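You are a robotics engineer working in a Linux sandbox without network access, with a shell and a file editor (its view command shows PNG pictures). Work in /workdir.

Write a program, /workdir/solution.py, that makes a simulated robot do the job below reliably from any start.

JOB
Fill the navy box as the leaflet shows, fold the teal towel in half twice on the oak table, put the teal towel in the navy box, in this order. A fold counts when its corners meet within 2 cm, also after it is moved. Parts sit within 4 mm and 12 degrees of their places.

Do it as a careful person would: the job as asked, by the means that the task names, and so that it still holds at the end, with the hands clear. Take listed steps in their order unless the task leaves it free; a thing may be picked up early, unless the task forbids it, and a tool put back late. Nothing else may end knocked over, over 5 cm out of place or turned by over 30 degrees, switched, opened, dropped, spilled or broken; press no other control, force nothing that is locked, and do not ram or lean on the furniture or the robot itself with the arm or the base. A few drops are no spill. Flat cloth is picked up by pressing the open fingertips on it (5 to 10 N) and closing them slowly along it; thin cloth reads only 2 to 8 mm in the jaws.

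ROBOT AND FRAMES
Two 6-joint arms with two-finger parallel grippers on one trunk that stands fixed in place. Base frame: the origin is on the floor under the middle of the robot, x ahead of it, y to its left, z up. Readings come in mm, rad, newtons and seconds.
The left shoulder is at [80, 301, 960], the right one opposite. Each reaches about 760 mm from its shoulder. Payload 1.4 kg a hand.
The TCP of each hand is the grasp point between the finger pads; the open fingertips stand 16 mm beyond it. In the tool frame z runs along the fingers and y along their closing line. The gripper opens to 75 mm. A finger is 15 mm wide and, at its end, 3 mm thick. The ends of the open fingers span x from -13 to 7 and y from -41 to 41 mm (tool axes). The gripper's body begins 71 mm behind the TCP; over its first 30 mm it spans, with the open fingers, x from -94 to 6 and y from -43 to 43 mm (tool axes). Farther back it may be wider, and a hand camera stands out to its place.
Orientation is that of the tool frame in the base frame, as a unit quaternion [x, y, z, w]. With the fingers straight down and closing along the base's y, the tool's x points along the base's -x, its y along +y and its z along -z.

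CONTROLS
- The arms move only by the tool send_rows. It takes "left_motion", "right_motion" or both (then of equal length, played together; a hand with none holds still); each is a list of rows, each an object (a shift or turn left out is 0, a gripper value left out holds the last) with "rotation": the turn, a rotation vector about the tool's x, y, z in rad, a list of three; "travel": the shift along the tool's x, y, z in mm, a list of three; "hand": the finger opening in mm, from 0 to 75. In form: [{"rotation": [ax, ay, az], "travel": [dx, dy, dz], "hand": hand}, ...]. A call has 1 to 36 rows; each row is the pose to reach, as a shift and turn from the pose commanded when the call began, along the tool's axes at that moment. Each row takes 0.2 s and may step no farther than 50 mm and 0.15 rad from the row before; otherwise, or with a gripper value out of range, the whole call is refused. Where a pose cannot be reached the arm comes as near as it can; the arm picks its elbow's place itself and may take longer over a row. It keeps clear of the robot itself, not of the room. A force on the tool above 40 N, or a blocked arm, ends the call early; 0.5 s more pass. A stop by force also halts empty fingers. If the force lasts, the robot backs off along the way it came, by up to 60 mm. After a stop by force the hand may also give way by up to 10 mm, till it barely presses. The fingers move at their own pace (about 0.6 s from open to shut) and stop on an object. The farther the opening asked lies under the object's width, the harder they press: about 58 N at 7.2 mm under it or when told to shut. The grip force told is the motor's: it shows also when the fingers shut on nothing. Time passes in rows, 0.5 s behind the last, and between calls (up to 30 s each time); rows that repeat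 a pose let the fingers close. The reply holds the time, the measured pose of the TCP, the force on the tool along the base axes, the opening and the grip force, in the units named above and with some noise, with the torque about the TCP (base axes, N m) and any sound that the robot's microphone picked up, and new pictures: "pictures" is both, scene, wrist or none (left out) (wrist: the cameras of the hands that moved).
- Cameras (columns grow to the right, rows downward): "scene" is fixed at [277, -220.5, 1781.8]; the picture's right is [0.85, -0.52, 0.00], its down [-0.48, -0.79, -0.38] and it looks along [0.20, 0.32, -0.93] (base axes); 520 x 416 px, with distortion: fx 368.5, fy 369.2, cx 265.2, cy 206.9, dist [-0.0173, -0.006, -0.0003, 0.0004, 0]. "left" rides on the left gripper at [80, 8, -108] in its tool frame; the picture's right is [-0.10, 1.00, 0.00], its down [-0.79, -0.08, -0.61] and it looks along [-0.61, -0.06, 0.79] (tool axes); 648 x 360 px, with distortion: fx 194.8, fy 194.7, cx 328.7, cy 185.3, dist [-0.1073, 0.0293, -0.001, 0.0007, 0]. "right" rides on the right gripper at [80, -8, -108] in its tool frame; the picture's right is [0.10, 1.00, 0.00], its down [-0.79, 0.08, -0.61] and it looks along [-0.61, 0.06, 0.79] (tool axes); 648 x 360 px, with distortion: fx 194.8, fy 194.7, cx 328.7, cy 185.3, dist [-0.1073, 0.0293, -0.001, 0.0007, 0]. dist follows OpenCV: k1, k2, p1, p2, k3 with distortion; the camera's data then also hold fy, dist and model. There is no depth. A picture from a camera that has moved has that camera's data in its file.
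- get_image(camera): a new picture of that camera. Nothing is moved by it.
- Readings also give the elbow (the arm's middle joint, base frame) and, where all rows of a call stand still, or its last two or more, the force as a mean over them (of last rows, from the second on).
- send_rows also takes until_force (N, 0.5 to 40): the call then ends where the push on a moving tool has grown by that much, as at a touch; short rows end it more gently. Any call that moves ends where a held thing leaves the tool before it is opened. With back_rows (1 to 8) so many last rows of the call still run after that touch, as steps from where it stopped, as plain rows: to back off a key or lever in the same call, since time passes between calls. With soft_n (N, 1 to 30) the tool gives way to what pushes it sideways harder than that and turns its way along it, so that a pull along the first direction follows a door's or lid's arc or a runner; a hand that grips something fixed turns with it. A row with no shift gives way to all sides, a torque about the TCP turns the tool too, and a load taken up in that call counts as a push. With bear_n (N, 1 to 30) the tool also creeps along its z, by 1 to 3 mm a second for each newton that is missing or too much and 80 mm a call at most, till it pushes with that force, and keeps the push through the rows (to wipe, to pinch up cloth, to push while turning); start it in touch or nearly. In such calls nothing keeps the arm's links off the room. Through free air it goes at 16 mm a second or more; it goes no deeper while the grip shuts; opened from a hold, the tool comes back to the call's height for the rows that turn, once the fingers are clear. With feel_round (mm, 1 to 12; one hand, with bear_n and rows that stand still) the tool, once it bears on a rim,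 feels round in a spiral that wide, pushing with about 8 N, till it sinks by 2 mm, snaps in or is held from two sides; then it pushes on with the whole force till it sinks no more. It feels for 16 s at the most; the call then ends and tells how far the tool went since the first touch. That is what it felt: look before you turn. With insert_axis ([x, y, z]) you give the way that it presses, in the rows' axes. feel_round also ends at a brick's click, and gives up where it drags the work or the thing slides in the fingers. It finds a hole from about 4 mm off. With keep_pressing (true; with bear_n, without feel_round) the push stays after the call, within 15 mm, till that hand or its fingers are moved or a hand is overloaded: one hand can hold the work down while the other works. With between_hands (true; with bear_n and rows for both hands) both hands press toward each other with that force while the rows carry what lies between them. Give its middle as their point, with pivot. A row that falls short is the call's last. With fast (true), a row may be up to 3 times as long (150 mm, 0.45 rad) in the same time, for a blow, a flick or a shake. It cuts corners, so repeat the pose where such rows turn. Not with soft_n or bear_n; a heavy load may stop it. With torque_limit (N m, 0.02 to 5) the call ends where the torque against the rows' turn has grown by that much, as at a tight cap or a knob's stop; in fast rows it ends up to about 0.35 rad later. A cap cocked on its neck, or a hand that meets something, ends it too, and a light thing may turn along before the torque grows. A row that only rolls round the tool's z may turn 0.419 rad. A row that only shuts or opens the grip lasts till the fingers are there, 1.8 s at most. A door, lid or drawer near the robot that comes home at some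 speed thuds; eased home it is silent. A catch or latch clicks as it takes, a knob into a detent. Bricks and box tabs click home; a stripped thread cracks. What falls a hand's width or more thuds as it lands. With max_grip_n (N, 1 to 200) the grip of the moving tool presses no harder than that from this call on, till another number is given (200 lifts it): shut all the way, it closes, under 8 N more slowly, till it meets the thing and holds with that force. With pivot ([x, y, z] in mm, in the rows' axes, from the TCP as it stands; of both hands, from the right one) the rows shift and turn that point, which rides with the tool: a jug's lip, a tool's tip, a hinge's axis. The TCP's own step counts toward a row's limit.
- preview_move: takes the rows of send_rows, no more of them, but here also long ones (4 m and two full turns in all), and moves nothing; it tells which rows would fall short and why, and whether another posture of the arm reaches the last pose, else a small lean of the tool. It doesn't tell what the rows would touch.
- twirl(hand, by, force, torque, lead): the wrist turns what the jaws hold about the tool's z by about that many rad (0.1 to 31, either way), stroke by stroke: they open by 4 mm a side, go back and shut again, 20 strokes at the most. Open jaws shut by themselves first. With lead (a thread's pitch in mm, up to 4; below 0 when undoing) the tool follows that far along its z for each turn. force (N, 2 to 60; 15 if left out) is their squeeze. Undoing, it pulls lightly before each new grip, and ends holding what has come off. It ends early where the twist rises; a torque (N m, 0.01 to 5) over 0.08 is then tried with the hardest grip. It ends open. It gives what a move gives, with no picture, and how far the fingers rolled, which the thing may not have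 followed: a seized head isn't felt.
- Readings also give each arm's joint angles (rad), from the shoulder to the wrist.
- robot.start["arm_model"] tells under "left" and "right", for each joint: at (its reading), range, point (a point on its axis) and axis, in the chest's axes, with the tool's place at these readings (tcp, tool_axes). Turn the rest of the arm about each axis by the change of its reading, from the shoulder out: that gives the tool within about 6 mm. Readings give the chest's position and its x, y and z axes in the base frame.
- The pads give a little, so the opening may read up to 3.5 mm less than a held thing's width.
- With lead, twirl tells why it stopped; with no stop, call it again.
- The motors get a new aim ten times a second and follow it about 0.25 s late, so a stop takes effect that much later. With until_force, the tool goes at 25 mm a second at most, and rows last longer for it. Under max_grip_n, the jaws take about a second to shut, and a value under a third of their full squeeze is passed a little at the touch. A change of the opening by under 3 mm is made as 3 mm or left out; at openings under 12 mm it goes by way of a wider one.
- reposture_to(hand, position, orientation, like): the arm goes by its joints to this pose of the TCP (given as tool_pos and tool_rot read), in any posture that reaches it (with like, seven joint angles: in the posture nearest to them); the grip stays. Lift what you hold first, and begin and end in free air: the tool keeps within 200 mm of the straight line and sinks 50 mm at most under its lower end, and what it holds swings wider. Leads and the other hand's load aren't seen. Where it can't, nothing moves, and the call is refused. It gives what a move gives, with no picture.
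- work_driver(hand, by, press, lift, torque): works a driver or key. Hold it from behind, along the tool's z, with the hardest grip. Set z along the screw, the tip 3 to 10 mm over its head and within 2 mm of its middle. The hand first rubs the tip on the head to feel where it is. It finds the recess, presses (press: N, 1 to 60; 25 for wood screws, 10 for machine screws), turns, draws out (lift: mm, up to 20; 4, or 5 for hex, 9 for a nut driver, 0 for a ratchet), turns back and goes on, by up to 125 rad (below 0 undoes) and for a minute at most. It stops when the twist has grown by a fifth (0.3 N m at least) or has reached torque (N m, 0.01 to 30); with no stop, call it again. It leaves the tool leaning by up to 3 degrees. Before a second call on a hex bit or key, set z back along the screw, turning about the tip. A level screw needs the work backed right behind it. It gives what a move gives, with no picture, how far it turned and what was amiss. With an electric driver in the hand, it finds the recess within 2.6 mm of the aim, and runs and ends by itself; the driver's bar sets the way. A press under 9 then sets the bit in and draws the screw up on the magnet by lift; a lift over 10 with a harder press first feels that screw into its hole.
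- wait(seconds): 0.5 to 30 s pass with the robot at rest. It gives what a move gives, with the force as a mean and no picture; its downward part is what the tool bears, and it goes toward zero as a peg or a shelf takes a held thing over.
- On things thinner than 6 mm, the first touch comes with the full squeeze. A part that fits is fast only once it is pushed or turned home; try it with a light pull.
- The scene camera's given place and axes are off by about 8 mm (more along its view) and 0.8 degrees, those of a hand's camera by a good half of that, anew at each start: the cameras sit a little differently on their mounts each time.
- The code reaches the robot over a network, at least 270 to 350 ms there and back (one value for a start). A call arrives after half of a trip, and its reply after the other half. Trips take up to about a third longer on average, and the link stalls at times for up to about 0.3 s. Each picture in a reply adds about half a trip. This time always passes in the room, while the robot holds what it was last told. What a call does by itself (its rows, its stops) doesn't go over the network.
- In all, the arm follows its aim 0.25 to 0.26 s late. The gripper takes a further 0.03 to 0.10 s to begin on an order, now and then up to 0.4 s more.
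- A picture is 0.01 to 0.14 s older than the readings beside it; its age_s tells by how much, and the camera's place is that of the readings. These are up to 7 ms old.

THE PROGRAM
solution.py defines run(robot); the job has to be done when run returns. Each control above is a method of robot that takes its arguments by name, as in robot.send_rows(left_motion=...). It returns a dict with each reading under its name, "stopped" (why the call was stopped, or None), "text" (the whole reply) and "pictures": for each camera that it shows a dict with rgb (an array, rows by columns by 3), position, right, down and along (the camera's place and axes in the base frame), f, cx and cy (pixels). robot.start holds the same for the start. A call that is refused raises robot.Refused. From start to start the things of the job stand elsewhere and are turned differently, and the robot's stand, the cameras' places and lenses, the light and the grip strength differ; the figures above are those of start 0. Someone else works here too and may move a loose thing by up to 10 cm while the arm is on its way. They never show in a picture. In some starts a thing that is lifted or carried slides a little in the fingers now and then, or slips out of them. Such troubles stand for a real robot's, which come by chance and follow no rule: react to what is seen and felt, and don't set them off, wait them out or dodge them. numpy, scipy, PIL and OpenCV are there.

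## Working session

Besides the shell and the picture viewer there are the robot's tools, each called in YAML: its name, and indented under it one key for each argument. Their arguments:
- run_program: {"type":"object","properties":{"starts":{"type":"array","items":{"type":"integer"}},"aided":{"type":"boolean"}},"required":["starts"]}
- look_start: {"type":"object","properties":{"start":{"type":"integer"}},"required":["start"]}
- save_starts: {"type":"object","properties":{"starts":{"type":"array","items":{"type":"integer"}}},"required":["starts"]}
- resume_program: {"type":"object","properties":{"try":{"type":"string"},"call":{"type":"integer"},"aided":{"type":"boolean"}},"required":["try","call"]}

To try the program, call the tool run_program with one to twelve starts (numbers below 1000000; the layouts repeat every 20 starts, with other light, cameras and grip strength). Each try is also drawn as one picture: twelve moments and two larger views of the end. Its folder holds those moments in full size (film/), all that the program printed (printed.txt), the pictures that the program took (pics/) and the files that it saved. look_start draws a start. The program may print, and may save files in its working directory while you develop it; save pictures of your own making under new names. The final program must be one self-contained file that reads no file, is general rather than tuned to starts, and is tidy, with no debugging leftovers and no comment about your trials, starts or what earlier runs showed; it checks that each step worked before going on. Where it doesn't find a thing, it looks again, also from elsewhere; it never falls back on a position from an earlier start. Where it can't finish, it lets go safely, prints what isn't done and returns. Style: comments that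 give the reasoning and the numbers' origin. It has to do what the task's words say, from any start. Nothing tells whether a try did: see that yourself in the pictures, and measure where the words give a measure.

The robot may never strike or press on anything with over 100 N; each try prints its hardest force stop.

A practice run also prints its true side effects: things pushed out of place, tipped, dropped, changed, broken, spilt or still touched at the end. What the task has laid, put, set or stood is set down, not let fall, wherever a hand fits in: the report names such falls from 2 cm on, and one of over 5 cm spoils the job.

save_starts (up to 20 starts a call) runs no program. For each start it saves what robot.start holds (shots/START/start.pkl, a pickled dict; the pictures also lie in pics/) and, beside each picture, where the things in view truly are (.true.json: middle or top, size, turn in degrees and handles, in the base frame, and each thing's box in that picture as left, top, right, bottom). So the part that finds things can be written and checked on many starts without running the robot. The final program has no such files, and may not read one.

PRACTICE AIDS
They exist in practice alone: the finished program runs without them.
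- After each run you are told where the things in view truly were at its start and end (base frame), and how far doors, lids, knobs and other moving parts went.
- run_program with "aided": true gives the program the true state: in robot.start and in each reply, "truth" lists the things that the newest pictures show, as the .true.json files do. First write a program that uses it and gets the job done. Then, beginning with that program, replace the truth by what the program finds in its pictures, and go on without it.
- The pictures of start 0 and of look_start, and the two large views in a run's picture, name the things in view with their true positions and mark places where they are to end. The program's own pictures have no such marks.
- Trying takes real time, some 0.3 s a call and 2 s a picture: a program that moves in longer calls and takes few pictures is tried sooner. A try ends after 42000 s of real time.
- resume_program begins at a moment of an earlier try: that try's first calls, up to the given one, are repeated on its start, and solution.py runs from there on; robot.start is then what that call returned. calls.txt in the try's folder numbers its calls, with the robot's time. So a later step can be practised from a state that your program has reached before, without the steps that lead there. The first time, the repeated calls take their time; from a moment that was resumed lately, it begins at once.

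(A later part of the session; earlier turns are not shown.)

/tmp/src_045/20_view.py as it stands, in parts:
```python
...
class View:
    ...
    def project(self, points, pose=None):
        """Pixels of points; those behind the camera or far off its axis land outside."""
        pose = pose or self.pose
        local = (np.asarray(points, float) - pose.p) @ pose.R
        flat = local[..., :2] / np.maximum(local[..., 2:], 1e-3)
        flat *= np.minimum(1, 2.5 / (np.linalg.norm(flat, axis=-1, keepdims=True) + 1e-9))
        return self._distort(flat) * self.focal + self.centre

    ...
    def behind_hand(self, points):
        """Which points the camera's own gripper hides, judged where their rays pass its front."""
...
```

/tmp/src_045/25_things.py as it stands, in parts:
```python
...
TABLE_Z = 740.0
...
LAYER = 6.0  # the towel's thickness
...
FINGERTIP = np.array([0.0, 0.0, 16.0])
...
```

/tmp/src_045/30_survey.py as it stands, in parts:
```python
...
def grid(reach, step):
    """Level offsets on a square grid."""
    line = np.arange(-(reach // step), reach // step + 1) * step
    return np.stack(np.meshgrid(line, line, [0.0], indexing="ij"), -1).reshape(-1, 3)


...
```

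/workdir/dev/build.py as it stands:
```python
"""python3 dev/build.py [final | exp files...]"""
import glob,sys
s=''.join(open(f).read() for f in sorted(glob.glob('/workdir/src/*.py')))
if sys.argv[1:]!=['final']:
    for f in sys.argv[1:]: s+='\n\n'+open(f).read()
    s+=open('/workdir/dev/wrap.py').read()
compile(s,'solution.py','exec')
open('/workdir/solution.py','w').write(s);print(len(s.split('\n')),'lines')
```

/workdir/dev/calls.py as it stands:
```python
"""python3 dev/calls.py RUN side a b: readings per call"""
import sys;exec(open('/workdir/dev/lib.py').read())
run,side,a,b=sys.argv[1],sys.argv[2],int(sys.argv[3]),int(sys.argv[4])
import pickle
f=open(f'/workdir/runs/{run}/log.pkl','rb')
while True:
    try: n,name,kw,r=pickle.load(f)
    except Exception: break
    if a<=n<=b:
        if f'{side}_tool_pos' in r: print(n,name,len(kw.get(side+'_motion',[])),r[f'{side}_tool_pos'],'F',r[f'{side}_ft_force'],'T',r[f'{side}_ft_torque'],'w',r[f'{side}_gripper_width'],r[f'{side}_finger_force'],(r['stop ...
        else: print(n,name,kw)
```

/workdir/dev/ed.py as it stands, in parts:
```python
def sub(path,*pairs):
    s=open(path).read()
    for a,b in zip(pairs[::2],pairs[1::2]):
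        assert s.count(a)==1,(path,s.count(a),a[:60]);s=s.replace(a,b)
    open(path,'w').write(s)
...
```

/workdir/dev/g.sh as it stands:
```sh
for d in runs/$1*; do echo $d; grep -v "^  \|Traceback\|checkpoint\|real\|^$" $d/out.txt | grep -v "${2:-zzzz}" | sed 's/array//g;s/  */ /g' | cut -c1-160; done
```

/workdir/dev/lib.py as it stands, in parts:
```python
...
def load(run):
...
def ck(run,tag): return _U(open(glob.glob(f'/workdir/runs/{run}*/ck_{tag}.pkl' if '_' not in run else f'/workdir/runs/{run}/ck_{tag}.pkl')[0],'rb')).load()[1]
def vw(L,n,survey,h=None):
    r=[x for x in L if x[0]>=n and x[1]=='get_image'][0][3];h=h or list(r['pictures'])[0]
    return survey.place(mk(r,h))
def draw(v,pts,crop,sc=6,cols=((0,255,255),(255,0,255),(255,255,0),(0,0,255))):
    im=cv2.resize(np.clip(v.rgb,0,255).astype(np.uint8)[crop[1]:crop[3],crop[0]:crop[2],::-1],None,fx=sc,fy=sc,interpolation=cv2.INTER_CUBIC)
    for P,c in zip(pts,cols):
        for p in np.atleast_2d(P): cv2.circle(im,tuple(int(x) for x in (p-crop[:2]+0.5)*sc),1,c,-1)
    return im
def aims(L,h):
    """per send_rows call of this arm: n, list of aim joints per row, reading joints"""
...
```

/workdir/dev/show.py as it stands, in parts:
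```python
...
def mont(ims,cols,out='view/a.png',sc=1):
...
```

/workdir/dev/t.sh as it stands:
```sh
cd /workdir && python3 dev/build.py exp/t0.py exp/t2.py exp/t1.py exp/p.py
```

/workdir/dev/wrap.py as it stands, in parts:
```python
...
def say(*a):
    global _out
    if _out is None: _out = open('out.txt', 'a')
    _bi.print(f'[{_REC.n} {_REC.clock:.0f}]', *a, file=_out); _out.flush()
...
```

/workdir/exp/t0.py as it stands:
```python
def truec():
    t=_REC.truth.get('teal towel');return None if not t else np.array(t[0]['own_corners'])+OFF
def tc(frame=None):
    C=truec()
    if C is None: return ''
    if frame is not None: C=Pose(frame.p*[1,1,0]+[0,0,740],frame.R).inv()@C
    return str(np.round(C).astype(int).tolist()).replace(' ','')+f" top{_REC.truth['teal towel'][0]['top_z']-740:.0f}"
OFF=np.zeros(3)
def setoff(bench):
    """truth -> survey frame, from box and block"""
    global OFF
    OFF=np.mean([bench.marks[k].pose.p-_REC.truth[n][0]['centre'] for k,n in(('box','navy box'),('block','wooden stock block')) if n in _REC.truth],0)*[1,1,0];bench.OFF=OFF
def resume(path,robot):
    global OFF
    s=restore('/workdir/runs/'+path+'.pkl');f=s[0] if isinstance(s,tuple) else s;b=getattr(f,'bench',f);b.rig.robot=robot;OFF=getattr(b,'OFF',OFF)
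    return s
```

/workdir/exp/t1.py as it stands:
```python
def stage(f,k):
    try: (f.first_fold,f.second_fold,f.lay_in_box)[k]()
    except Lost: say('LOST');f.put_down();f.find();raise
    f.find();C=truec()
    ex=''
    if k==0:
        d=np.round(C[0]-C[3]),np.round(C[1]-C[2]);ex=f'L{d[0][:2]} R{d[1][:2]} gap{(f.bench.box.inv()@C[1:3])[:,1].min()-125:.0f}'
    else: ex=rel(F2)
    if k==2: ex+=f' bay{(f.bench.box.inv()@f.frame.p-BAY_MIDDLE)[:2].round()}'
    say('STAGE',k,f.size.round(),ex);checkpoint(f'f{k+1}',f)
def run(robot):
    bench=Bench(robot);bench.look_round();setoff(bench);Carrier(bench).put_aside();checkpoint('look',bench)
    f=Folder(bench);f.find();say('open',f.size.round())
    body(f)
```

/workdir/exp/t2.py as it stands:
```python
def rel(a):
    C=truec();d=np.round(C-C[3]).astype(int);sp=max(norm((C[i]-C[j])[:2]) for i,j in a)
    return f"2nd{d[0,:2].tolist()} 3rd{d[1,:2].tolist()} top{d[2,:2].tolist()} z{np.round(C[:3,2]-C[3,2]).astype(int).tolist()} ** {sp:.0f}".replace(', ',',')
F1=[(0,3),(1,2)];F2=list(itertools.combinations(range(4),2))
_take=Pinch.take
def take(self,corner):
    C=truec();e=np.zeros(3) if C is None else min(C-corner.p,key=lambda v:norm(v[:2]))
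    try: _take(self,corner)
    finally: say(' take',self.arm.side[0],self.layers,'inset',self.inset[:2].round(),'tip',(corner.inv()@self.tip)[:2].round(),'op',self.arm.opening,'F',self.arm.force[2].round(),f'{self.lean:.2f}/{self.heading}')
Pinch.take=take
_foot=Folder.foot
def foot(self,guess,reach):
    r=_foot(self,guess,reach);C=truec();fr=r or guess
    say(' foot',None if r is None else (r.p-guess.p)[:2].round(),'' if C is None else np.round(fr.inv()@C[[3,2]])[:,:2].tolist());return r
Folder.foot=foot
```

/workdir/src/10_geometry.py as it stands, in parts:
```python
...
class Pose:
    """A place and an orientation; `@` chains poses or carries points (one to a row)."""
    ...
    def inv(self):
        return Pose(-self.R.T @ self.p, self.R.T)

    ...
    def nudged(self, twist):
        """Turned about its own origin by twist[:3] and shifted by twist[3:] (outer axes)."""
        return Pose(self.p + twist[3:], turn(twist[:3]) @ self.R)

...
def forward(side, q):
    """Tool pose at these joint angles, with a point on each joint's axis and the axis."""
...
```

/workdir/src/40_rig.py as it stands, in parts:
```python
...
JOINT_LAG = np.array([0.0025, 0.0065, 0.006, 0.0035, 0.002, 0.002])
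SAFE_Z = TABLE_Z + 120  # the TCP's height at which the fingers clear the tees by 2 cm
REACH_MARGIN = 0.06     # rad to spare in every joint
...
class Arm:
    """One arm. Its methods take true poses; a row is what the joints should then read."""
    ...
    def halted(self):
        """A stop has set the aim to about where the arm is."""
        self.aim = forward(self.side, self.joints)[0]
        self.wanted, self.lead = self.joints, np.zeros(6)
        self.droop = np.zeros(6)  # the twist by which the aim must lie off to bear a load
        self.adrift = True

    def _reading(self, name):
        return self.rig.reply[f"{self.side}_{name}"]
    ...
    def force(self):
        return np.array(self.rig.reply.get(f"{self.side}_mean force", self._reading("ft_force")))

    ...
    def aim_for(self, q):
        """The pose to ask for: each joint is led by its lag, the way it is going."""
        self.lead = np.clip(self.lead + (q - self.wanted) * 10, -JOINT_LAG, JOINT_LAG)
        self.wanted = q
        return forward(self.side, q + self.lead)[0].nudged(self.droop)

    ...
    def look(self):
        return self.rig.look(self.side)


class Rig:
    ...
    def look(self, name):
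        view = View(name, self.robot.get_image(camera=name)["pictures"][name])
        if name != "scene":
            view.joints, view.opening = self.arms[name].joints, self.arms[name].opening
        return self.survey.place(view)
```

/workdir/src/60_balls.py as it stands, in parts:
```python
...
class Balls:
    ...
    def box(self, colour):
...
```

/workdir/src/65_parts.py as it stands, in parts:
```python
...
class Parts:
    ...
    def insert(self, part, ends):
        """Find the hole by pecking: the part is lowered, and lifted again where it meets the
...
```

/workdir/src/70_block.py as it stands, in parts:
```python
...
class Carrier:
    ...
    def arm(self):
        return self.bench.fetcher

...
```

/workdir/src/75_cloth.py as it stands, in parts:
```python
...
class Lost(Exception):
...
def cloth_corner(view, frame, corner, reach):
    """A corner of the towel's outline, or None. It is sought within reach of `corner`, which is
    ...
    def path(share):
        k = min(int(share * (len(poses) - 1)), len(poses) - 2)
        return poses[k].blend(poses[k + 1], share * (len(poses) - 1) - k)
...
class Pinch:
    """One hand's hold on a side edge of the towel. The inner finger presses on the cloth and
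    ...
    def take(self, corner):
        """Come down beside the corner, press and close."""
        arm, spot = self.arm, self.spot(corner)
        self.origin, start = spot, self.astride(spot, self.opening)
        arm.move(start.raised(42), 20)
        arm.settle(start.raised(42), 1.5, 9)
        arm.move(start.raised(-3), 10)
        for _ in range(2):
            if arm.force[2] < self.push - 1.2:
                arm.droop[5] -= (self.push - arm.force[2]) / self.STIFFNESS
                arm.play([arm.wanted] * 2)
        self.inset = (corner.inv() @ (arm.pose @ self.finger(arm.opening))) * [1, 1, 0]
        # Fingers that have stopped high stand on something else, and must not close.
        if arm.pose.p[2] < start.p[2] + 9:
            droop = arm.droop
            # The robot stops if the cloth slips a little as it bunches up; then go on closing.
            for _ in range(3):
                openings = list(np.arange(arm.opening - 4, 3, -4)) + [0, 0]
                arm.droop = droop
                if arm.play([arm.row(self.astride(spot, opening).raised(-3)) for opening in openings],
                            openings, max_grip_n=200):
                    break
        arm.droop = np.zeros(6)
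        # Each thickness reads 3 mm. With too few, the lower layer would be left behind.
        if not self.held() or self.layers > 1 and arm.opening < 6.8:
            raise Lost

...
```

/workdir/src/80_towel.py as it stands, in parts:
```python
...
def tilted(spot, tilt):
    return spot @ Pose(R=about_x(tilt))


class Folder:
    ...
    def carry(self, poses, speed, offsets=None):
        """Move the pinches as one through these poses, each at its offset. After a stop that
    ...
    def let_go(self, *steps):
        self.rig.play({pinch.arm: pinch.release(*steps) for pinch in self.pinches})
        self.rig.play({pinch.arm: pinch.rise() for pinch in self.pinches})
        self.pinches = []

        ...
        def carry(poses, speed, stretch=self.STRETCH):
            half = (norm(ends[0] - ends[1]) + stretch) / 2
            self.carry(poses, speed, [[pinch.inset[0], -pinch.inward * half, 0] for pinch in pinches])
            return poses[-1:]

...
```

```bash
cd /workdir && for r in 049 050 051; do sh dev/g.sh $r; done; cat dev/pics.py
```

```text
runs/049_start10
[0 595] 70 [(225, 50, 0.4), (190, 110, 0.3), (170, 170, 0.2), (150, 205, 0.1), (90, 205, 0.1), (80, 165, 0.1), (50, 120, 0.2), (10, 70, 0.3), (-10, 22, 0.2)] /w
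[318 614] take r 4 inset [73. 52.] tip [84. 66.] op 8.1 F 5.0 0.25/0.0
[319 614] == take [-164. 672. 3.] 2nd[-3,7] 3rd[2,0] top[5,-9] z[4,19,21] ** 18 8.1
[322 624] == (225, 50, 0.4) [-26. 299. 3.] 2nd[-3,7] 3rd[2,-4] top[6,-13] z[4,19,21] ** 22 8.1
[324 627] == (190, 110, 0.3) [-10. 228. 3.] 2nd[-3,8] 3rd[2,-3] top[5,-10] z[4,14,19] ** 20 8.1
[326 630] == (170, 170, 0.2) [ 1. 133. 3.] 2nd[-2,8] 3rd[3,17] top[1,13] z[3,29,42] ** 17 8.1
[328 632] == (150, 205, 0.1) [24. 78. 34.] 2nd[-10,13] 3rd[-9,47] top[-13,43] z[3,29,43] ** 48 7.8
[330 635] == (90, 205, 0.1) [18. 29. 33.] 2nd[-7,12] 3rd[-4,40] top[-7,36] z[4,30,43] ** 40 7.8
[332 637] == (80, 165, 0.1) [12. 14. 9.] 2nd[-11,16] 3rd[-6,41] top[-11,37] z[0,18,31] ** 41 7.8
[334 640] == (50, 120, 0.2) [ 5. 25. 9.] 2nd[-5,23] 3rd[2,13] top[-4,3] z[0,13,16] ** 24 7.8
[336 643] == (10, 70, 0.3) [ 5. 25. 9.] 2nd[-5,23] 3rd[2,10] top[-5,-1] z[0,18,20] ** 24 8.1
[338 645] == (-10, 22, 0.2) [ 5. 25. 9.] 2nd[-5,23] 3rd[2,10] top[-5,-1] z[0,18,19] ** 24 7.8
[341 650] == end [ 5. 25. 9.] 2nd[-5,23] 3rd[2,10] top[-5,0] z[0,18,20] ** 24 55.7
runs/050_start10
[0 595] 70 [(225, 50, 0.4), (170, 110, 0.3), (120, 130, 0.3), (60, 130, 0.3), (20, 90, 0.3), (0, 50, 0.3), (-10, 22, 0.2)] /workdir/runs/050_start10
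[318 614] take r 4 inset [71. 52.] tip [84. 65.] op 8.1 F 5.0 0.25/0.0
[319 614] == take [-164. 673. 3.] 2nd[-2,7] 3rd[3,0] top[5,-9] z[4,19,21] ** 17 8.1
[322 623] == (225, 50, 0.4) [-27. 301. 3.] 2nd[-3,7] 3rd[3,-6] top[6,-14] z[4,18,21] ** 23 8.1
[324 626] == (170, 110, 0.3) [-12. 199. 3.] 2nd[-3,8] 3rd[2,-5] top[5,-12] z[4,13,18] ** 22 8.1
[326 629] == (120, 130, 0.3) [ -9. 162. 3.] 2nd[-2,5] 3rd[3,-1] top[3,-7] z[2,29,38] ** 13 8.1
[328 632] == (60, 130, 0.3) [-11. 77. 9.] 2nd[-2,3] 3rd[3,-13] top[3,-19] z[6,12,17] ** 23 8.1
[330 634] == (20, 90, 0.3) [-11. 79. 9.] 2nd[-2,3] 3rd[2,-16] top[2,-25] z[5,17,20] ** 28 8.1
[332 637] == (0, 50, 0.3) [-11. 80. 9.] 2nd[-2,3] 3rd[2,-16] top[1,-26] z[5,18,20] ** 29 8.1
[334 639] == (-10, 22, 0.2) [-11. 80. 9.] 2nd[-2,3] 3rd[2,-16] top[1,-26] z[5,18,20] ** 29 8.1
[337 643] == end [-11. 80. 9.] 2nd[-2,3] 3rd[2,-16] top[1,-26] z[5,18,20] ** 29 56.3
runs/051_start10
[0 595] 70 [(225, 50, 0.4), (170, 50, 0.4), (70, 45, 0.4), (10, 35, 0.3), (-10, 22, 0.2)] /workdir/runs/051_start10
[318 614] take r 4 inset [72. 53.] tip [85. 65.] op 8.1 F 5.0 0.25/0.0
[319 614] == take [-163. 674. 3.] 2nd[-2,7] 3rd[3,0] top[5,-9] z[4,19,21] ** 17 8.1
[322 623] == (225, 50, 0.4) [-24. 302. 3.] 2nd[-3,7] 3rd[2,-4] top[6,-13] z[4,19,21] ** 22 8.1
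[324 626] == (170, 50, 0.4) [-13. 257. 3.] 2nd[-2,7] 3rd[2,-6] top[4,-15] z[4,18,20] ** 23 8.1
[326 629] == (70, 45, 0.4) [ -8. 160. 3.] 2nd[-6,-1] 3rd[0,-4] top[-2,-17] z[10,44,55] ** 17 8.1
[328 632] == (10, 35, 0.3) [ -9. 117. 9.] 2nd[-4,0] 3rd[0,-17] top[-1,-25] z[5,17,20] ** 25 8.1
[330 634] == (-10, 22, 0.2) [ -8. 105. 9.] 2nd[-4,0] 3rd[-1,-17] top[-2,-26] z[5,17,20] ** 26 8.1
[333 638] == end [ -8. 105. 9.] 2nd[-4,1] 3rd[-1,-17] top[-2,-25] z[5,17,20] ** 26 56.3
"""python3 dev/pics.py run cols scale cams n n-m ... [crop=x0,y0,x1,y1] [scrop=...]"""
from lib import *
L=load(sys.argv[1]);cams=sys.argv[4];crop={};ns=[]
for x in sys.argv[5:]:
    if '=' in x: crop[x.split('=')[0]]=[int(v) for v in x.split('=')[1].split(',')]
    else: ns+=list(range(int(x.split('-')[0]),int(x.split('-')[-1])+1))
ims=[];sc=float(sys.argv[3])
for n,name,kw,r in L:
    if n in ns:
        for h,p in r['pictures'].items():
            if h[0] not in cams: continue
            im=p['rgb'][...,::-1];c=crop.get('scrop' if h=='scene' else 'crop')
            if c: im=im[c[1]:c[3],c[0]:c[2]]
            ims.append(lab(cv2.resize(im,None,fx=sc,fy=sc,interpolation=cv2.INTER_CUBIC if sc>1 else cv2.INTER_AREA),f'{n}{h[0]}'))
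mont(ims,int(sys.argv[2]))
```

```bash
cd /workdir
grep -h "take [lr] [24]\|NOTE towel\|NOTE put" runs/047*/out.txt | sed 's/  */ /g' | cut -c1-130; python3 dev/ideal.py 2>&1 | head -5; cat dev/ideal.py dev/lib.py
```

```text
[267 494] NOTE towel [286. 386.] 
[296 556] NOTE towel [149. 383.] L[ 0. 10.] R[-4. 13.] gap122
[304 576] take l 2 inset [61. 59.] tip [70. 45.] op 6.0 F 4.0 0.50/0.0
[304 576] NOTE put_down [6.0]
[309 586] NOTE towel [147. 372.] L[ 0. 10.] R[-5. 13.] gap124
[316 604] take l 2 inset [59. 59.] tip [68. 45.] op 6.2 F 4.0 0.50/0.0
[316 604] NOTE put_down [6.2]
[321 615] NOTE towel [148. 374.] L[0. 9.] R[-8. 12.] gap119
[329 635] take l 2 inset [60. 57.] tip [70. 46.] op 5.5 F 3.0 0.55/0.0
[329 635] NOTE put_down [5.5]
[334 645] NOTE towel [149. 374.] L[0. 9.] R[-5. 10.] gap116
[342 669] take l 2 inset [61. 59.] tip [70. 50.] op 6.8 F 5.0 0.55/0.0
[349 685] NOTE towel [147. 194.] 2nd[0,7] 3rd[-15,-4] top[-15,-18] z[5,18,17] ** 29
[359 706] take r 4 inset [71. 54.] tip [83. 61.] op 8.1 F 4.0 0.45/0.0
[368 729] NOTE towel [168. 202.] 2nd[-1,1] 3rd[-16,-11] top[-26,-33] z[6,16,12] ** 42 bay[ 0. 14.]
[266 497] NOTE towel [288. 386.] 
[296 562] NOTE towel [146. 389.] L[-2. 7.] R[-7. 12.] gap168
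[303 579] take l 2 inset [60. 57.] tip [67. 48.] op 8.1 F 4.0 0.35/0.0
[310 594] NOTE towel [142. 192.] 2nd[-2,7] 3rd[3,0] top[5,-8] z[4,19,22] ** 17
[319 615] take r 4 inset [72. 53.] tip [83. 64.] op 8.4 F 6.0 0.25/0.0
[328 638] NOTE towel [156. 229.] 2nd[-3,0] 3rd[0,-18] top[-3,-27] z[6,18,20] ** 27
[274 524] NOTE towel [282. 378.] 
[304 589] NOTE towel [148. 378.] L[-2. 6.] R[-2. 10.] gap73
[312 608] take l 2 inset [60. 58.] tip [66. 49.] op 9.0 F 4.0 0.20/0.0
[319 624] NOTE towel [143. 192.] 2nd[-2,6] 3rd[-5,-12] top[-3,-18] z[4,17,20] ** 24
[331 649] take r 4 inset [69. 52.] tip [81. 65.] op 8.6 F 6.0 0.20/0.0
[352 693] NOTE towel [152. 208.] 2nd[-4,0] 3rd[-4,-22] top[-6,-33] z[5,17,19] ** 34 bay[-0. 15.]
[262 502] NOTE towel [286. 386.] 
[294 570] NOTE towel [150. 383.] L[0. 8.] R[-5. 11.] gap118
[302 590] take l 2 inset [62. 58.] tip [71. 44.] op 5.8 F 4.0 0.50/0.0
[302 590] NOTE put_down [5.8]
[307 601] NOTE towel [147. 372.] L[0. 7.] R[-5. 11.] gap119
[314 619] take l 2 inset [60. 58.] tip [70. 46.] op 6.0 F 4.0 0.45/0.0
[314 619] NOTE put_down [6.0]
[319 630] NOTE towel [147. 367.] L[0. 7.] R[-8. 10.] gap117
[327 654] take l 2 inset [59. 59.] tip [67. 47.] op 6.5 F 3.0 0.50/0.0
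[327 654] NOTE put_down [6.5]
[332 665] NOTE towel [147. 367.] L[1. 7.] R[-8. 10.] gap119
[341 685] take l 2 inset [58. 57.] tip [67. 46.] op 5.8 F 5.0 0.45/0.0
[341 685] NOTE put_down [5.8]
[346 696] NOTE towel [147. 367.] L[1. 7.] R[-8. 10.] gap116
[355 726] take l 2 inset [61. 57.] tip [69. 42.] op 9.0 F 4.0 0.50/0.0
[362 742] NOTE towel [147. 187.] 2nd[0,7] 3rd[-13,-16] top[-12,-19] z[5,16,21] ** 29
[371 767] take r 4 inset [68. 53.] tip [81. 59.] op 9.2 F 4.0 0.40/0.0
[380 791] NOTE towel [156. 209.] 2nd[-1,1] 3rd[-10,-26] top[-13,-36] z[6,18,19] ** 39 bay[-4. 4.]
[277 509] NOTE towel [295. 382.] 
[281 517] NOTE towel [295. 382.] 
[285 525] NOTE towel [295. 382.] 
[289 533] NOTE towel [295. 381.] 
[293 541] NOTE towel [295. 382.] 
[297 549] NOTE towel [295. 382.] 
[301 556] NOTE towel [295. 382.] 
[305 564] NOTE towel [295. 381.] 
[309 572] NOTE towel [295. 381.] 
[255 494] NOTE towel [285. 386.] 
[286 561] NOTE towel [146. 384.] L[2. 8.] R[-3. 10.] gap171
[294 581] take l 2 inset [61. 56.] tip [69. 47.] op 8.0 F 4.0 0.30/0.0
[306 605] NOTE towel [143. 194.] 2nd[2,9] 3rd[-3,-4] top[2,-12] z[3,18,21] ** 21
[315 627] take r 4 inset [67. 51.] tip [80. 65.] op 8.4 F 5.0 0.25/0.0
[324 650] NOTE towel [156. 206.] 2nd[-2,0] 3rd[-6,-21] top[-5,-28] z[6,17,20] ** 28 bay[-2. 17.]
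[198 407] NOTE towel [283. 387.] 
[228 473] NOTE towel [146. 384.] L[-1. 9.] R[-8. 12.] gap67
[235 488] take r 2 inset [59. 58.] tip [69. 49.] op 7.0 F 6.0 0.20/0.0
[242 505] NOTE towel [137. 187.] 2nd[0,10] 3rd[-2,-4] top[5,-12] z[4,19,21] ** 23
[250 520] take r 4 inset [70. 52.] tip [78. 54.] op 8.7 F 10.0 0.20/0.0
[259 542] NOTE towel [158. 203.] 2nd[-3,2] 3rd[-1,-14] top[-1,-22] z[6,17,20] ** 24 bay[13. 7.]
from lib import *
import types
def ideal(s):
    st,T=shot(s);T.update({k:v for k,v in shot(s+20)[1].items() if k not in T})
    B=Bench(types.SimpleNamespace(start=st));P=lambda t:Pose([*t['centre'][:2],740],about_z(math.radians(t['yaw']+90)))
    C=np.array(T['teal towel']['own_corners']);m=C.mean(0);d=sum((c-m)*np.sign((c-m)[1]) for c in C)
    B.towel=Pose([*m[:2],740],about_z(math.atan2(-d[0],d[1])));B.marks={'box':Landmark(box_edges,P(T['navy box'])),'block':Landmark(block_edges,P(T['wooden stock block']))}
    B.balls={c:B.box@BALL_CUPS[c]+UP*BALL_SEATED for c in BALL_CUPS};B.filler,B.fetcher=B.rig.right,B.rig.left
    return B,C
import glob,pickle,sys,json
for _f in sorted(glob.glob('/workdir/src/*.py')): exec(compile(open(_f).read(),_f,'exec'))
from show import mont,lab,scat
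np.set_printoptions(precision=2,suppress=True,linewidth=170)
def load(run):
    import os
    f=open(glob.glob(f'/workdir/runs/{run}*/log.pkl' if '_' not in run else f'/workdir/runs/{run}/log.pkl')[0],'rb');L=[]
    while True:
        try: n,name,kw,r=pickle.load(f)
        except EOFError: return L
        for v in r['pictures'].values(): v['rgb']=cv2.imdecode(v['rgb'],1)
        if name=='get_image': r={**L[-1][3],**r}
        L.append((n,name,kw,r))
def mk(r,h):
    v=View(h,r['pictures'][h])
    if h!='scene':
        v.joints=joints_of(h,r[h+'_joint angles']);v.read=forward(h,v.joints)[0];v.opening=r[h+'_gripper_width']
    return v
def old(run):
    return pickle.load(open(f'/workdir/runs/{run}/log.pkl','rb'))
def top(v,pose,z,xr,yr,sc=3):
    xs=np.arange(xr[0],xr[1],1/sc);ys=np.arange(yr[1],yr[0],-1/sc)
    P=np.stack(np.broadcast_arrays(xs[None,:],ys[:,None],z),-1)
    return np.clip(v.colours(v.project(pose@P)),0,255).astype(np.uint8)[...,::-1].copy()
def shot(s):
    st=pickle.load(open(f'/workdir/shots/{s}/start.pkl','rb'));T={}
    for c in('left','right','scene'):
        for t in json.load(open(f'/workdir/shots/{s}/pics/000_{c}.true.json'))['things']:
            if 'centre' in t: T[t['name']]=t
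    return st,T
class _U(pickle.Unpickler):
    def persistent_load(self,k): return None if k in('robot','none') else globals()[k[2:]]
def ck(run,tag): return _U(open(glob.glob(f'/workdir/runs/{run}*/ck_{tag}.pkl' if '_' not in run else f'/workdir/runs/{run}/ck_{tag}.pkl')[0],'rb')).load()[1]
def vw(L,n,survey,h=None):
    r=[x for x in L if x[0]>=n and x[1]=='get_image'][0][3];h=h or list(r['pictures'])[0]
    return survey.place(mk(r,h))
def draw(v,pts,crop,sc=6,cols=((0,255,255),(255,0,255),(255,255,0),(0,0,255))):
    im=cv2.resize(np.clip(v.rgb,0,255).astype(np.uint8)[crop[1]:crop[3],crop[0]:crop[2],::-1],None,fx=sc,fy=sc,interpolation=cv2.INTER_CUBIC)
    for P,c in zip(pts,cols):
        for p in np.atleast_2d(P): cv2.circle(im,tuple(int(x) for x in (p-crop[:2]+0.5)*sc),1,c,-1)
    return im
def aims(L,h):
    """per send_rows call of this arm: n, list of aim joints per row, reading joints"""
    aim=forward(h,joints_of(h,L[0][3][h+'_joint angles']))[0];out=[]
    for n,name,kw,r in L[1:]:
        q=joints_of(h,r[h+'_joint angles'])
        if name=='send_rows' and h+'_motion' in kw:
            ps=[aim@Pose(x['travel'],turn(x['rotation'])) for x in kw[h+'_motion']]
            out.append((n,[inverse(h,aim)]+[inverse(h,p) for p in ps],q,r));aim=ps[-1]
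        if name=='reposture_to' and kw['hand']==h: aim=Pose(kw['position'],Rotation.from_quat(kw['orientation']).as_matrix())
        elif name=='send_rows' and r['stopped']: aim=forward(h,q)[0]
    return out
```

```bash
cd /workdir && cat src/10_geometry.py | sed -n 1,160p
```

```text
# ---------------------------------------------------------------- geometry

UP = np.array([0.0, 0.0, 1.0])


def unit(v):
    return np.asarray(v, float) / max(np.linalg.norm(v), 1e-9)


def norm(v):
    return float(np.linalg.norm(v))


def turn(vector):
    """Rotation matrix of a rotation vector."""
    return cv2.Rodrigues(np.asarray(vector, float))[0]


def turn_vector(R):
    return Rotation.from_matrix(R).as_rotvec()


def about_x(a):
    c, s = math.cos(a), math.sin(a)
    return np.array([[1, 0, 0], [0, c, -s], [0, s, c]])


def about_y(a):
    c, s = math.cos(a), math.sin(a)
    return np.array([[c, 0, s], [0, 1, 0], [-s, 0, c]])


def about_z(a):
    c, s = math.cos(a), math.sin(a)
    return np.array([[c, -s, 0], [s, c, 0], [0, 0, 1]])


def wrapped(a):
    return (a + math.pi) % (2 * math.pi) - math.pi


class Pose:
    """A place and an orientation; `@` chains poses or carries points (one to a row)."""

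    def __init__(self, p=(0, 0, 0), R=None):
        self.p = np.array(p, float)
        self.R = np.eye(3) if R is None else np.array(R, float)

    def __matmul__(self, other):
        if isinstance(other, Pose):
            return Pose(self.R @ other.p + self.p, self.R @ other.R)
        return np.asarray(other, float) @ self.R.T + self.p

    def inv(self):
        return Pose(-self.R.T @ self.p, self.R.T)

    def shifted(self, by):
        return Pose(self.p + by, self.R)

    def raised(self, by):
        return self.shifted(UP * by)

    def at_height(self, z):
        return self.raised(z - self.p[2])

    def nudged(self, twist):
        """Turned about its own origin by twist[:3] and shifted by twist[3:] (outer axes)."""
        return Pose(self.p + twist[3:], turn(twist[:3]) @ self.R)

    def twist_to(self, other):
        return np.r_[turn_vector(other.R @ self.R.T), other.p - self.p]

    def blend(self, other, share):
        return self.nudged(self.twist_to(other) * share)

    @property
    def yaw(self):
        return math.atan2(self.R[1, 0], self.R[0, 0])


FINGERS_DOWN = np.diag([-1.0, 1.0, -1.0])


def hand_axes(heading, lean=0.0):
    """Tool axes with the camera looking along `heading` and the fingers leaning that way.

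    The closing line stays level, so both fingertips are equally high."""
    return about_z(heading) @ about_y(-lean) @ FINGERS_DOWN


# ---------------------------------------------------------------- kinematics

# Link lengths and joint ranges are those of robot.start["arm_model"], with the joints
# counted as yaw, shoulder, elbow, wrist pitch, wrist yaw and roll.
SHOULDER = {"left": np.array([60.0, 300.0, 960.0]), "right": np.array([60.0, -300.0, 960.0])}
UPPER_ARM = 264.0
FOREARM = math.hypot(245.0, 60.0)
FOREARM_BEND = math.atan2(60.0, 245.0)
WRIST = 74.0
WRIST_TO_TCP = np.array([44.0, 0.0, 166.3])
JOINT_LOW = np.array([-2.55, -1.53, 0.0, -1.53, -1.53, -2.05])
JOINT_HIGH = np.array([2.55, 2.05, 3.05, 1.53, 1.53, 2.05])


def forward(side, q):
    """Tool pose at these joint angles, with a point on each joint's axis and the axis."""
    R0 = about_z(q[0])
    R1 = R0 @ about_y(q[1])
    R2 = R1 @ about_y(q[2] - math.pi / 2)
    R3 = R2 @ about_y(q[3] - math.pi / 2)
    R4 = R3 @ about_x(q[4])
    R = R4 @ about_z(q[5]) @ FINGERS_DOWN
    shoulder = SHOULDER[side] + R0[:, 0] * 20
    elbow = shoulder + R1[:, 2] * UPPER_ARM
    pitch = elbow + R2 @ [245.0, 0.0, 60.0]
    wrist = pitch - R3[:, 2] * WRIST
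    points = np.array([SHOULDER[side], shoulder, elbow, pitch, wrist, wrist])
    axes = np.array([UP, R0[:, 1], R0[:, 1], R0[:, 1], R3[:, 0], R4[:, 2]])
    return Pose(wrist + R @ WRIST_TO_TCP, R), points, axes


def inverse(side, pose):
    """Joint angles for a tool pose. Out of reach, the elbow comes out bent the wrong way."""
    wrist = pose.p - pose.R @ WRIST_TO_TCP - SHOULDER[side]
    yaw = math.atan2(wrist[1], wrist[0])
    M = about_z(-yaw) @ pose.R @ FINGERS_DOWN
    pitch = math.atan2(M[0, 2], M[2, 2])
    out = math.hypot(wrist[0], wrist[1]) + WRIST * math.sin(pitch) - 20
    up = wrist[2] + WRIST * math.cos(pitch)
    cosine = (out ** 2 + up ** 2 - UPPER_ARM ** 2 - FOREARM ** 2) / (2 * UPPER_ARM * FOREARM)
    bend = math.acos(max(cosine, -1.0)) if cosine <= 1 else -math.sqrt(2 * (cosine - 1))
    shoulder = math.atan2(out, up) - math.atan2(FOREARM * math.sin(bend),
                                                UPPER_ARM + FOREARM * math.cos(bend))
    elbow = bend + FOREARM_BEND
    return np.array([yaw, shoulder, elbow, pitch + math.pi - shoulder - elbow,
                     math.asin(np.clip(-M[1, 2], -1, 1)), math.atan2(M[1, 0], M[1, 1])])


def joints_of(side, readings):
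    """The robot's seven joint readings (mirrored on the left, the third unused) as used here."""
    yaw, shoulder, _, elbow, pitch, wrist, roll = readings
    mirror = -1 if side == "left" else 1
    return np.array([mirror * yaw, shoulder, elbow, pitch, mirror * (math.pi / 2 - wrist), -mirror * roll])


def joint_slack(q):
    """How far (rad) the tightest joint is from its end; below zero the pose is out of reach.
    The elbow is to stay 5 mm short of full stretch, and there 200 mm count as a radian."""
    bend = q[2] - FOREARM_BEND
    stretch = (UPPER_ARM + FOREARM) * bend * abs(bend) / 8
    return float(min((q - JOINT_LOW).min(), (JOINT_HIGH - q).min(), (stretch - 5) / 200))


def stand_gap(side, q):
    """How much nearer (mm) the hand may come to the robot's own stand. The robot keeps the
    camera's bracket 25 cm and the fingers 20 cm ahead of its middle, less above the stand's top."""
    x, y, z = (forward(side, q)[0] @ [[25, 0, -118], [25, -45 if side == "left" else 45, -118], [0, 0, 0]]).T
    return float(np.maximum(x - [251, 251, 200] + 0.36 * np.maximum(z - 860, 0), np.abs(y) - 560).min())
```

```bash
cd /workdir && grep -n -i "stiff\|sag" src/*.py | cut -c1-170; cat > dev/stiff.py <<'E'
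from lib import *
X=[];Y=[]
for run in ('047_start10','047_start0','047_start15'):
    L=load(run)
    for h in('left','right'):
        for n,qs,q,r in aims(L,h):
            if n<270 or r['stopped']: continue
            F=np.array(r.get(h+'_mean force',r[h+'_ft_force']));T=np.array(r[h+'_ft_torque'])
            P,pts,ax=forward(h,q);J=np.cross(ax,P.p-pts)/1000
            X.append(J@F+ax@T);Y.append(q-qs[-1])
X=np.array(X);Y=np.array(Y)
for j in range(6):
    k=(X[:,j]@X[:,j])/(X[:,j]@Y[:,j]);print(j,round(k,1),np.corrcoef(X[:,j],Y[:,j])[0,1].round(2),np.abs(X[:,j]).max().round(2),np.abs(Y[:,j]).max().round(3))
E
python3 dev/stiff.py; python3 dev/calls.py 047_start10 left 298 304;python3 dev/calls.py 047_start10 right 314 320
```

```text
src/30_survey.py:66:    offset for every joint, a sag with the weight on it, a shift and lean of its foot and a
src/30_survey.py:71:                      np.radians([0.6, 0.6, 0.4]),     # sag of shoulder, elbow and wrist
src/30_survey.py:83:    def _sag(q):
src/30_survey.py:92:        errors[1:4] += self.errors[side][6:9] * self._sag(q)
src/30_survey.py:135:        return np.vstack([turns[:6], turns[1:4] * self._sag(view.joints)[:, None], turns[6:8],
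src/65_parts.py:162:        """Tells whether the part came free. If it jams, the arm sags under the block's 5 N."""
src/75_cloth.py:89:    STIFFNESS = 0.7  # N for each mm that the aim lies beyond a touch
src/75_cloth.py:147:                arm.droop[5] -= (self.push - arm.force[2]) / self.STIFFNESS
0 319.4 0.23 1.17 0.013
1 93.6 0.82 3.89 0.047
2 148.9 0.49 2.43 0.037
3 78.1 0.31 1.21 0.053
4 20.8 0.61 0.39 0.031
5 41.5 0.35 0.18 0.014
298 get_image {'camera': 'left'}
299 send_rows 3 [421.6, -17.0, 803.0] F [-2.7, 2.3, -0.5] T [-0.02, 0.04, 0.04] w 68.1 0.1 
300 send_rows 6 [421.9, -18.0, 762.4] F [0.0, 0.0, 6.4] T [-0.21, 0.01, -0.02] w 67.9 0.1 
301 send_rows 2 [421.8, -18.1, 762.3] F [-0.3, -0.4, 5.2] T [-0.18, 0.03, -0.03] w 67.9 0.1 
302 send_rows 2 [422.1, -17.7, 762.0] F [-1.5, 0.9, 7.6] T [-0.22, 0.06, -0.05] w 67.9 0.0 
303 send_rows 18 [426.8, -0.6, 760.2] F [0.0, -1.8, 2.8] T [0.01, -0.02, -0.01] w 8.1 42.3 
304 send_rows 22 [404.0, 230.3, 849.9] F [1.5, 0.3, -0.3] T [0.05, 0.02, 0.04] w 7.2 38.0 
314 send_rows 3 [405.8, 161.1, 802.9] F [-2.8, -3.8, 0.1] T [-0.02, -0.02, 0.0] w 61.5 0.1 
315 send_rows 5 [410.2, 164.3, 807.3] F [1.3, 0.7, 0.9] T [0.01, 0.0, -0.01] w 61.5 0.1 
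316 send_rows 6 [410.8, 164.3, 767.8] F [0.5, -0.5, 5.2] T [-0.24, 0.04, -0.02] w 61.5 0.1 
317 send_rows 2 [410.7, 164.4, 767.5] F [-1.3, -1.6, 4.8] T [-0.2, 0.03, -0.08] w 61.5 0.6 
318 send_rows 2 [410.2, 164.5, 767.3] F [-0.6, -1.7, 6.4] T [-0.23, 0.07, -0.05] w 61.5 0.3 
319 send_rows 16 [421.8, 197.0, 769.9] F [2.7, 1.2, 5.1] T [-0.08, 0.0, 0.04] w 8.4 52.2 
320 send_rows 4 [411.8, 187.3, 790.8] F [-2.0, -2.0, 0.3] T [0.03, -0.04, 0.08] w 8.1 52.3 
```

```bash
cd /workdir && cat > dev/stiff.py <<'E'
from lib import *
np.set_printoptions(precision=0,suppress=True)
for run,h,ns in (('047_start10','left',range(299,304)),('047_start10','right',range(315,321)),('047_start0','left',range(299,305))):
    L=load(run)
    for n,qs,q,r in aims(L,h):
        if n not in ns: continue
        F=np.array(r.get(h+'_mean force',r[h+'_ft_force']));T=np.array(r[h+'_ft_torque'])
        P,pts,ax=forward(h,q);J=np.cross(ax,P.p-pts)/1000
        print(n,'dq',(q-qs[-1])*1000,'tau',100*(J@F+ax@T),'d',P.p-forward(h,qs[-1])[0].p,'Jz',J[:,2]*1000)
E
python3 dev/stiff.py | sed 's/\. */ /g;s/  */ /g'
```

```text
299 dq [ -1 -2 -18 13 -4 3 ] tau [ 2 80 122 88 -8 -7 ] d [ 1 -3 5 ] Jz [ -0 -461 -244 0 23 -6 ]
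300 dq [ 2 -5 -28 29 -4 0 ] tau [ -2 -309 -164 -13 -1 1 ] d [ 3 -2 9 ] Jz [ -0 -461 -235 1 23 -6 ]
301 dq [ 2 -11 -26 32 -4 0 ] tau [ -27 -251 -135 -12 -12 1 ] d [ 3 -2 11 ] Jz [ -0 -461 -235 0 23 -6 ]
302 dq [ 2 -18 -29 41 -4 -2 ] tau [ -20 -328 -133 31 -9 -8 ] d [ 3 -2 15 ] Jz [ -0 -461 -235 0 23 -6 ]
303 dq [ -6 -16 -18 -6 3 -1 ] tau [ -52 -209 -131 -27 10 1 ] d [ 6 -9 11 ] Jz [ -0 -451 -205 40 55 -16 ]
315 dq [ -2 -13 16 -7 1 -3 ] tau [-37 -72 -65 -39 -7 -5 ] d [ 1 -1 3 ] Jz [ 0 -560 -318 -67 35 -14 ]
316 dq [ 0 -14 -2 13 -0 -5 ] tau [ -43 -270 -141 -13 -6 -2 ] d [0 1 8 ] Jz [ 0 -560 -313 -67 35 -14 ]
317 dq [ 0 -26 -7 27 -0 -5 ] tau [ -4 -213 -75 32 6 -4 ] d [ 1 1 15 ] Jz [ 0 -561 -314 -68 35 -14 ]
318 dq [ 0 -39 -10 45 -0 -5 ] tau [ -37 -304 -131 18 3 -3 ] d [ 0 0 22 ] Jz [ 0 -560 -313 -67 35 -14 ]
319 dq [ -6 -41 -4 -24 11 2 ] tau [ -40 -308 -157 -26 12 -0 ] d [11 10 28 ] Jz [ 0 -592 -344 -101 43 -20 ]
320 dq [ -5 0 14 -14 9 -1 ] tau [35 25 60 56 14 15 ] d [ 1 -1 -3 ] Jz [ 0 -579 -333 -84 43 -18 ]
299 dq [-6 -6 -2 3 -3 4 ] tau [-33 5 -61 -67 -17 14 ] d [-2 -4 4 ] Jz [ -0 -504 -281 -37 46 -7 ]
300 dq [ -3 -12 13 -7 -3 2 ] tau [ 8 4 44 44 2 -7 ] d [-1 -1 3 ] Jz [ -0 -504 -282 -37 46 -7 ]
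301 dq [ 2 -20 5 7 -3 -2 ] tau [ 16 -186 -96 -12 12 -3 ] d [ 1 -0 8 ] Jz [ -0 -504 -274 -38 46 -7 ]
302 dq [ 3 -31 1 20 -3 -4 ] tau [ -24 -107 4 51 -1 -11 ] d [ 1 -0 15 ] Jz [ -0 -505 -275 -38 46 -7 ]
303 dq [ 2 -45 -0 34 -3 -4 ] tau [ -28 -389 -190 -11 4 -3 ] d [ 1 -0 21 ] Jz [ -0 -505 -274 -38 46 -7 ]
304 dq [-12 -28 -6 -23 10 -2 ] tau [ -43 -169 -77 7 9 -4 ] d [ 6 -13 16 ] Jz [ -0 -500 -250 -5 80 -17 ]
```

```bash
cd /workdir && cat dev/ed.py
python3 - <<'E'
import sys;sys.path.insert(0,'dev')
from ed import *
sub('src/40_rig.py','''SAFE_Z = TABLE_Z + 120''','''JOINT_STIFFNESS = np.array([80e3, 80e3, 80e3, 10e3, 10e3, 10e3])  # N mm for each rad off its aim
SAFE_Z = TABLE_Z + 120''')
sub('src/40_rig.py','''        self.adrift = True

    def _reading''','''        self.push = 0.0           # N that the fingertips are to press down with
        self.adrift = True

    def _reading''')
sub('src/40_rig.py','''        """The pose to ask for: each joint is led by its lag, the way it is going."""
        self.lead = np.clip(self.lead + (q - self.wanted) * 10, -JOINT_LAG, JOINT_LAG)
        self.wanted = q
        return forward(self.side, q + self.lead)[0].nudged(self.droop)''','''        """The pose to ask for: each joint is led by its lag, the way it is going, and by as
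        much as it yields under the push. Merely aiming lower would make the soft wrist skid."""
        self.lead = np.clip(self.lead + (q - self.wanted) * 10, -JOINT_LAG, JOINT_LAG)
        self.wanted = q
        tool, points, axes = forward(self.side, q)
        levers = np.cross(axes, tool @ FINGERTIP - points)[:, 2]
        return forward(self.side, q + self.lead - self.push * levers / JOINT_STIFFNESS)[0].nudged(self.droop)''')
sub('src/75_cloth.py','''    STIFFNESS = 0.7  # N for each mm that the aim lies beyond a touch
''','')
sub('src/75_cloth.py','''                arm.droop[5] -= (self.push - arm.force[2]) / self.STIFFNESS
''','''                arm.push += self.push - max(arm.force[2], 0)
''')
sub('src/75_cloth.py','''            droop = arm.droop
''','''            push = arm.push
''')
sub('src/75_cloth.py','''                arm.droop = droop
''','''                arm.droop, arm.push = droop, push
''')
sub('src/75_cloth.py','''            push = arm.push
''','''            droop, push = arm.droop, arm.push
''')
sub('src/75_cloth.py','''        arm.droop = np.zeros(6)
        # Each''','''        arm.droop, arm.push = np.zeros(6), 0.0
        # Each''')
E
cat > exp/p.py <<'E'
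def run(robot):
    WAY,DEPTH,PATH=V[int(_os.getcwd().split('/')[-1][:3])-N0];say(WAY,DEPTH)
    Pinch.WAYS[4]=WAY
    f=resume('047_start10/ck_t2',robot);b=f.bench;rig=f.rig
    def st(t): rig.look('scene');say('==',t,(b.box.inv()@truec()[3]).round(),rel(F2),p.arm.opening)
    p=Pinch(b.filler,1,4);s=f.take(p,(DEPTH,));p.arm.look();st('take')
    bay=f.bay(p,b.box)
    way=lambda fr,*P:[tilted(fr@Pose([0,y,z]),t) for y,z,t in P]
    last=way(s,(0,0,p.steepest),(0,25,.4));f.carry(last,10)
    for P in PATH:
        last=last[-1:]+way(bay,P);f.carry(last,12);p.arm.look();st(P)
    f.let_go((56,0,0));p.arm.look();st('end')
A=[(225,50,.4),(170,70,.4),(70,70,.4),(10,45,.3),(-10,22,.2)]
V=[((72,64,8,.42),70,A),((72,64,8,.42),40,A),((72,64,8,.42),70,[(225,50,.1),(170,70,-.1),(70,70,-.2),(10,45,-.2),(-10,22,-.1)])]
N0=52
E
sh dev/t.sh
```

```text
def sub(path,*pairs):
    s=open(path).read()
    for a,b in zip(pairs[::2],pairs[1::2]):
        assert s.count(a)==1,(path,s.count(a),a[:60]);s=s.replace(a,b)
    open(path,'w').write(s)
def between(path,a,b,new):
    s=open(path).read();i=s.index(a);j=s.index(b,i) if b else len(s)
    open(path,'w').write(s[:i]+new+s[j:])
2396 lines
```

```bash
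cd /workdir && echo "Arm.push=0.0" >> exp/t0.py && sh dev/t.sh
```

```text
2397 lines
```

resume_program:
  try: "047_start10"
  call: 310
  aided: true

```text
start 10: the program ran to its end; ended at 602 s after 2 calls; force stops 0; side effects: none; picture: runs/052_start10/film.png
truly, at the start (base frame, mm): white gift ball middle [520.0, 450.0, 761.0], turned -154.0 degrees; yellow gift ball middle [711.0, 340.0, 761.0], turned -168.0 degrees; pink gift ball middle [628.0, 258.0, 761.0], turned -13.0 degrees; orange golf tee middle [351.0, 290.0, 781.0], turned -92.0 degrees; orange golf tee middle [386.0, 290.0, 781.0], turned -92.0 degrees; orange golf tee middle [422.0, 289.0, 781.0], turned -92.0 degrees; orange golf tee middle [458.0, 287.0, 781.0], turned -92.0 degrees; silver pitch repairer middle [506.0, 285.0, 782.0], turned -92.0 degrees; red ball marker middle [556.0, 284.0, 766.0], turned -92.0 degrees; teal towel middle [558.0, 37.0, 743.0], its own corners [[421.0, 240.0, 743.0], [409.0, -141.0, 743.0], [686.0, -160.0, 743.0], [698.0, 220.0, 745.0]], 100% lying open; oak table top [640.0, 0.0, 740.0], turned -90.0 degrees; navy box top [561.0, -335.0, 746.0], turned -90.0 degrees; navy box middle [500.0, -335.0, 757.0], turned -90.0 degrees; wooden stock block middle [458.0, 324.0, 751.0], turned -92.0 degrees
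truly, at the end (base frame, mm): yellow gift ball middle [427.0, -335.0, 777.0], turned 64.0 degrees; pink gift ball middle [427.0, -410.0, 777.0], turned -162.0 degrees; teal towel middle [412.0, 242.0, 752.0], its own corners [[343.0, 338.0, 747.0], [348.0, 331.0, 762.0], [350.0, 323.0, 765.0], [345.0, 331.0, 743.0]], 27% lying open; oak table top [640.0, 0.0, 740.0], turned -90.0 degrees; navy box top [561.0, -335.0, 746.0], turned -90.0 degrees; wooden stock block middle [457.0, 466.0, 751.0], turned -92.0 degrees; leaflet middle [833.0, 52.0, 873.0], turned -97.0 degrees
last):
  File "solution.py", line 2394, in run
    try: _real_run(_REC)
         ~~~~~~~~~^^^^^^
  File "solution.py", line 2334, in run
    p=Pinch(b.filler,1,4);s=f.take(p,(DEPTH,));p.arm.look();st('take')
                            ~~~~~~^^^^^^^^^^^^
  File "solution.py", line 2058, in take
    corner = self.sight(pinch)
  File "solution.py", line 2053, in sight
    raise Lost
<run_path>.Lost
```

```bash
cd /workdir && cat runs/052*/calls.txt | tail -3 | cut -c1-150; cat > dev/x.py <<'E'
from lib import *
ims=[]
for run,ckr,tag,n,lay,inw in (('052_start10','047_start10','t2',311,4,1),('047_start4','047_start4','t0',278,1,-1)):
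    f=ck(ckr,tag);L=load(run);v=vw(L,n,f.rig.survey)
    c=np.r_[f.size*[-.5,-.5*inw],LAYER*lay/2]
    sq=f.frame@(c+grid(30,6.))
    hid=v.behind_hand(sq)
    ims.append(draw(v,[v.project(sq[~hid]),v.project(sq[hid])] if hid.any() else [v.project(sq)],np.array([130,100,530,360]),2))
    print(v.tool.p,f.frame@c,cloth_corner(v,f.frame,c,30))
mont(ims,2)
E
python3 dev/x.py
```

```text
310 594.8 s get_image
311 601.0 s send_rows
312 601.3 s get_image
[409.96 170.44 832.29] [343.75 148.75 752.  ] None
[227.48 291.14 830.43] [212.81 306.21 743.  ] None
```

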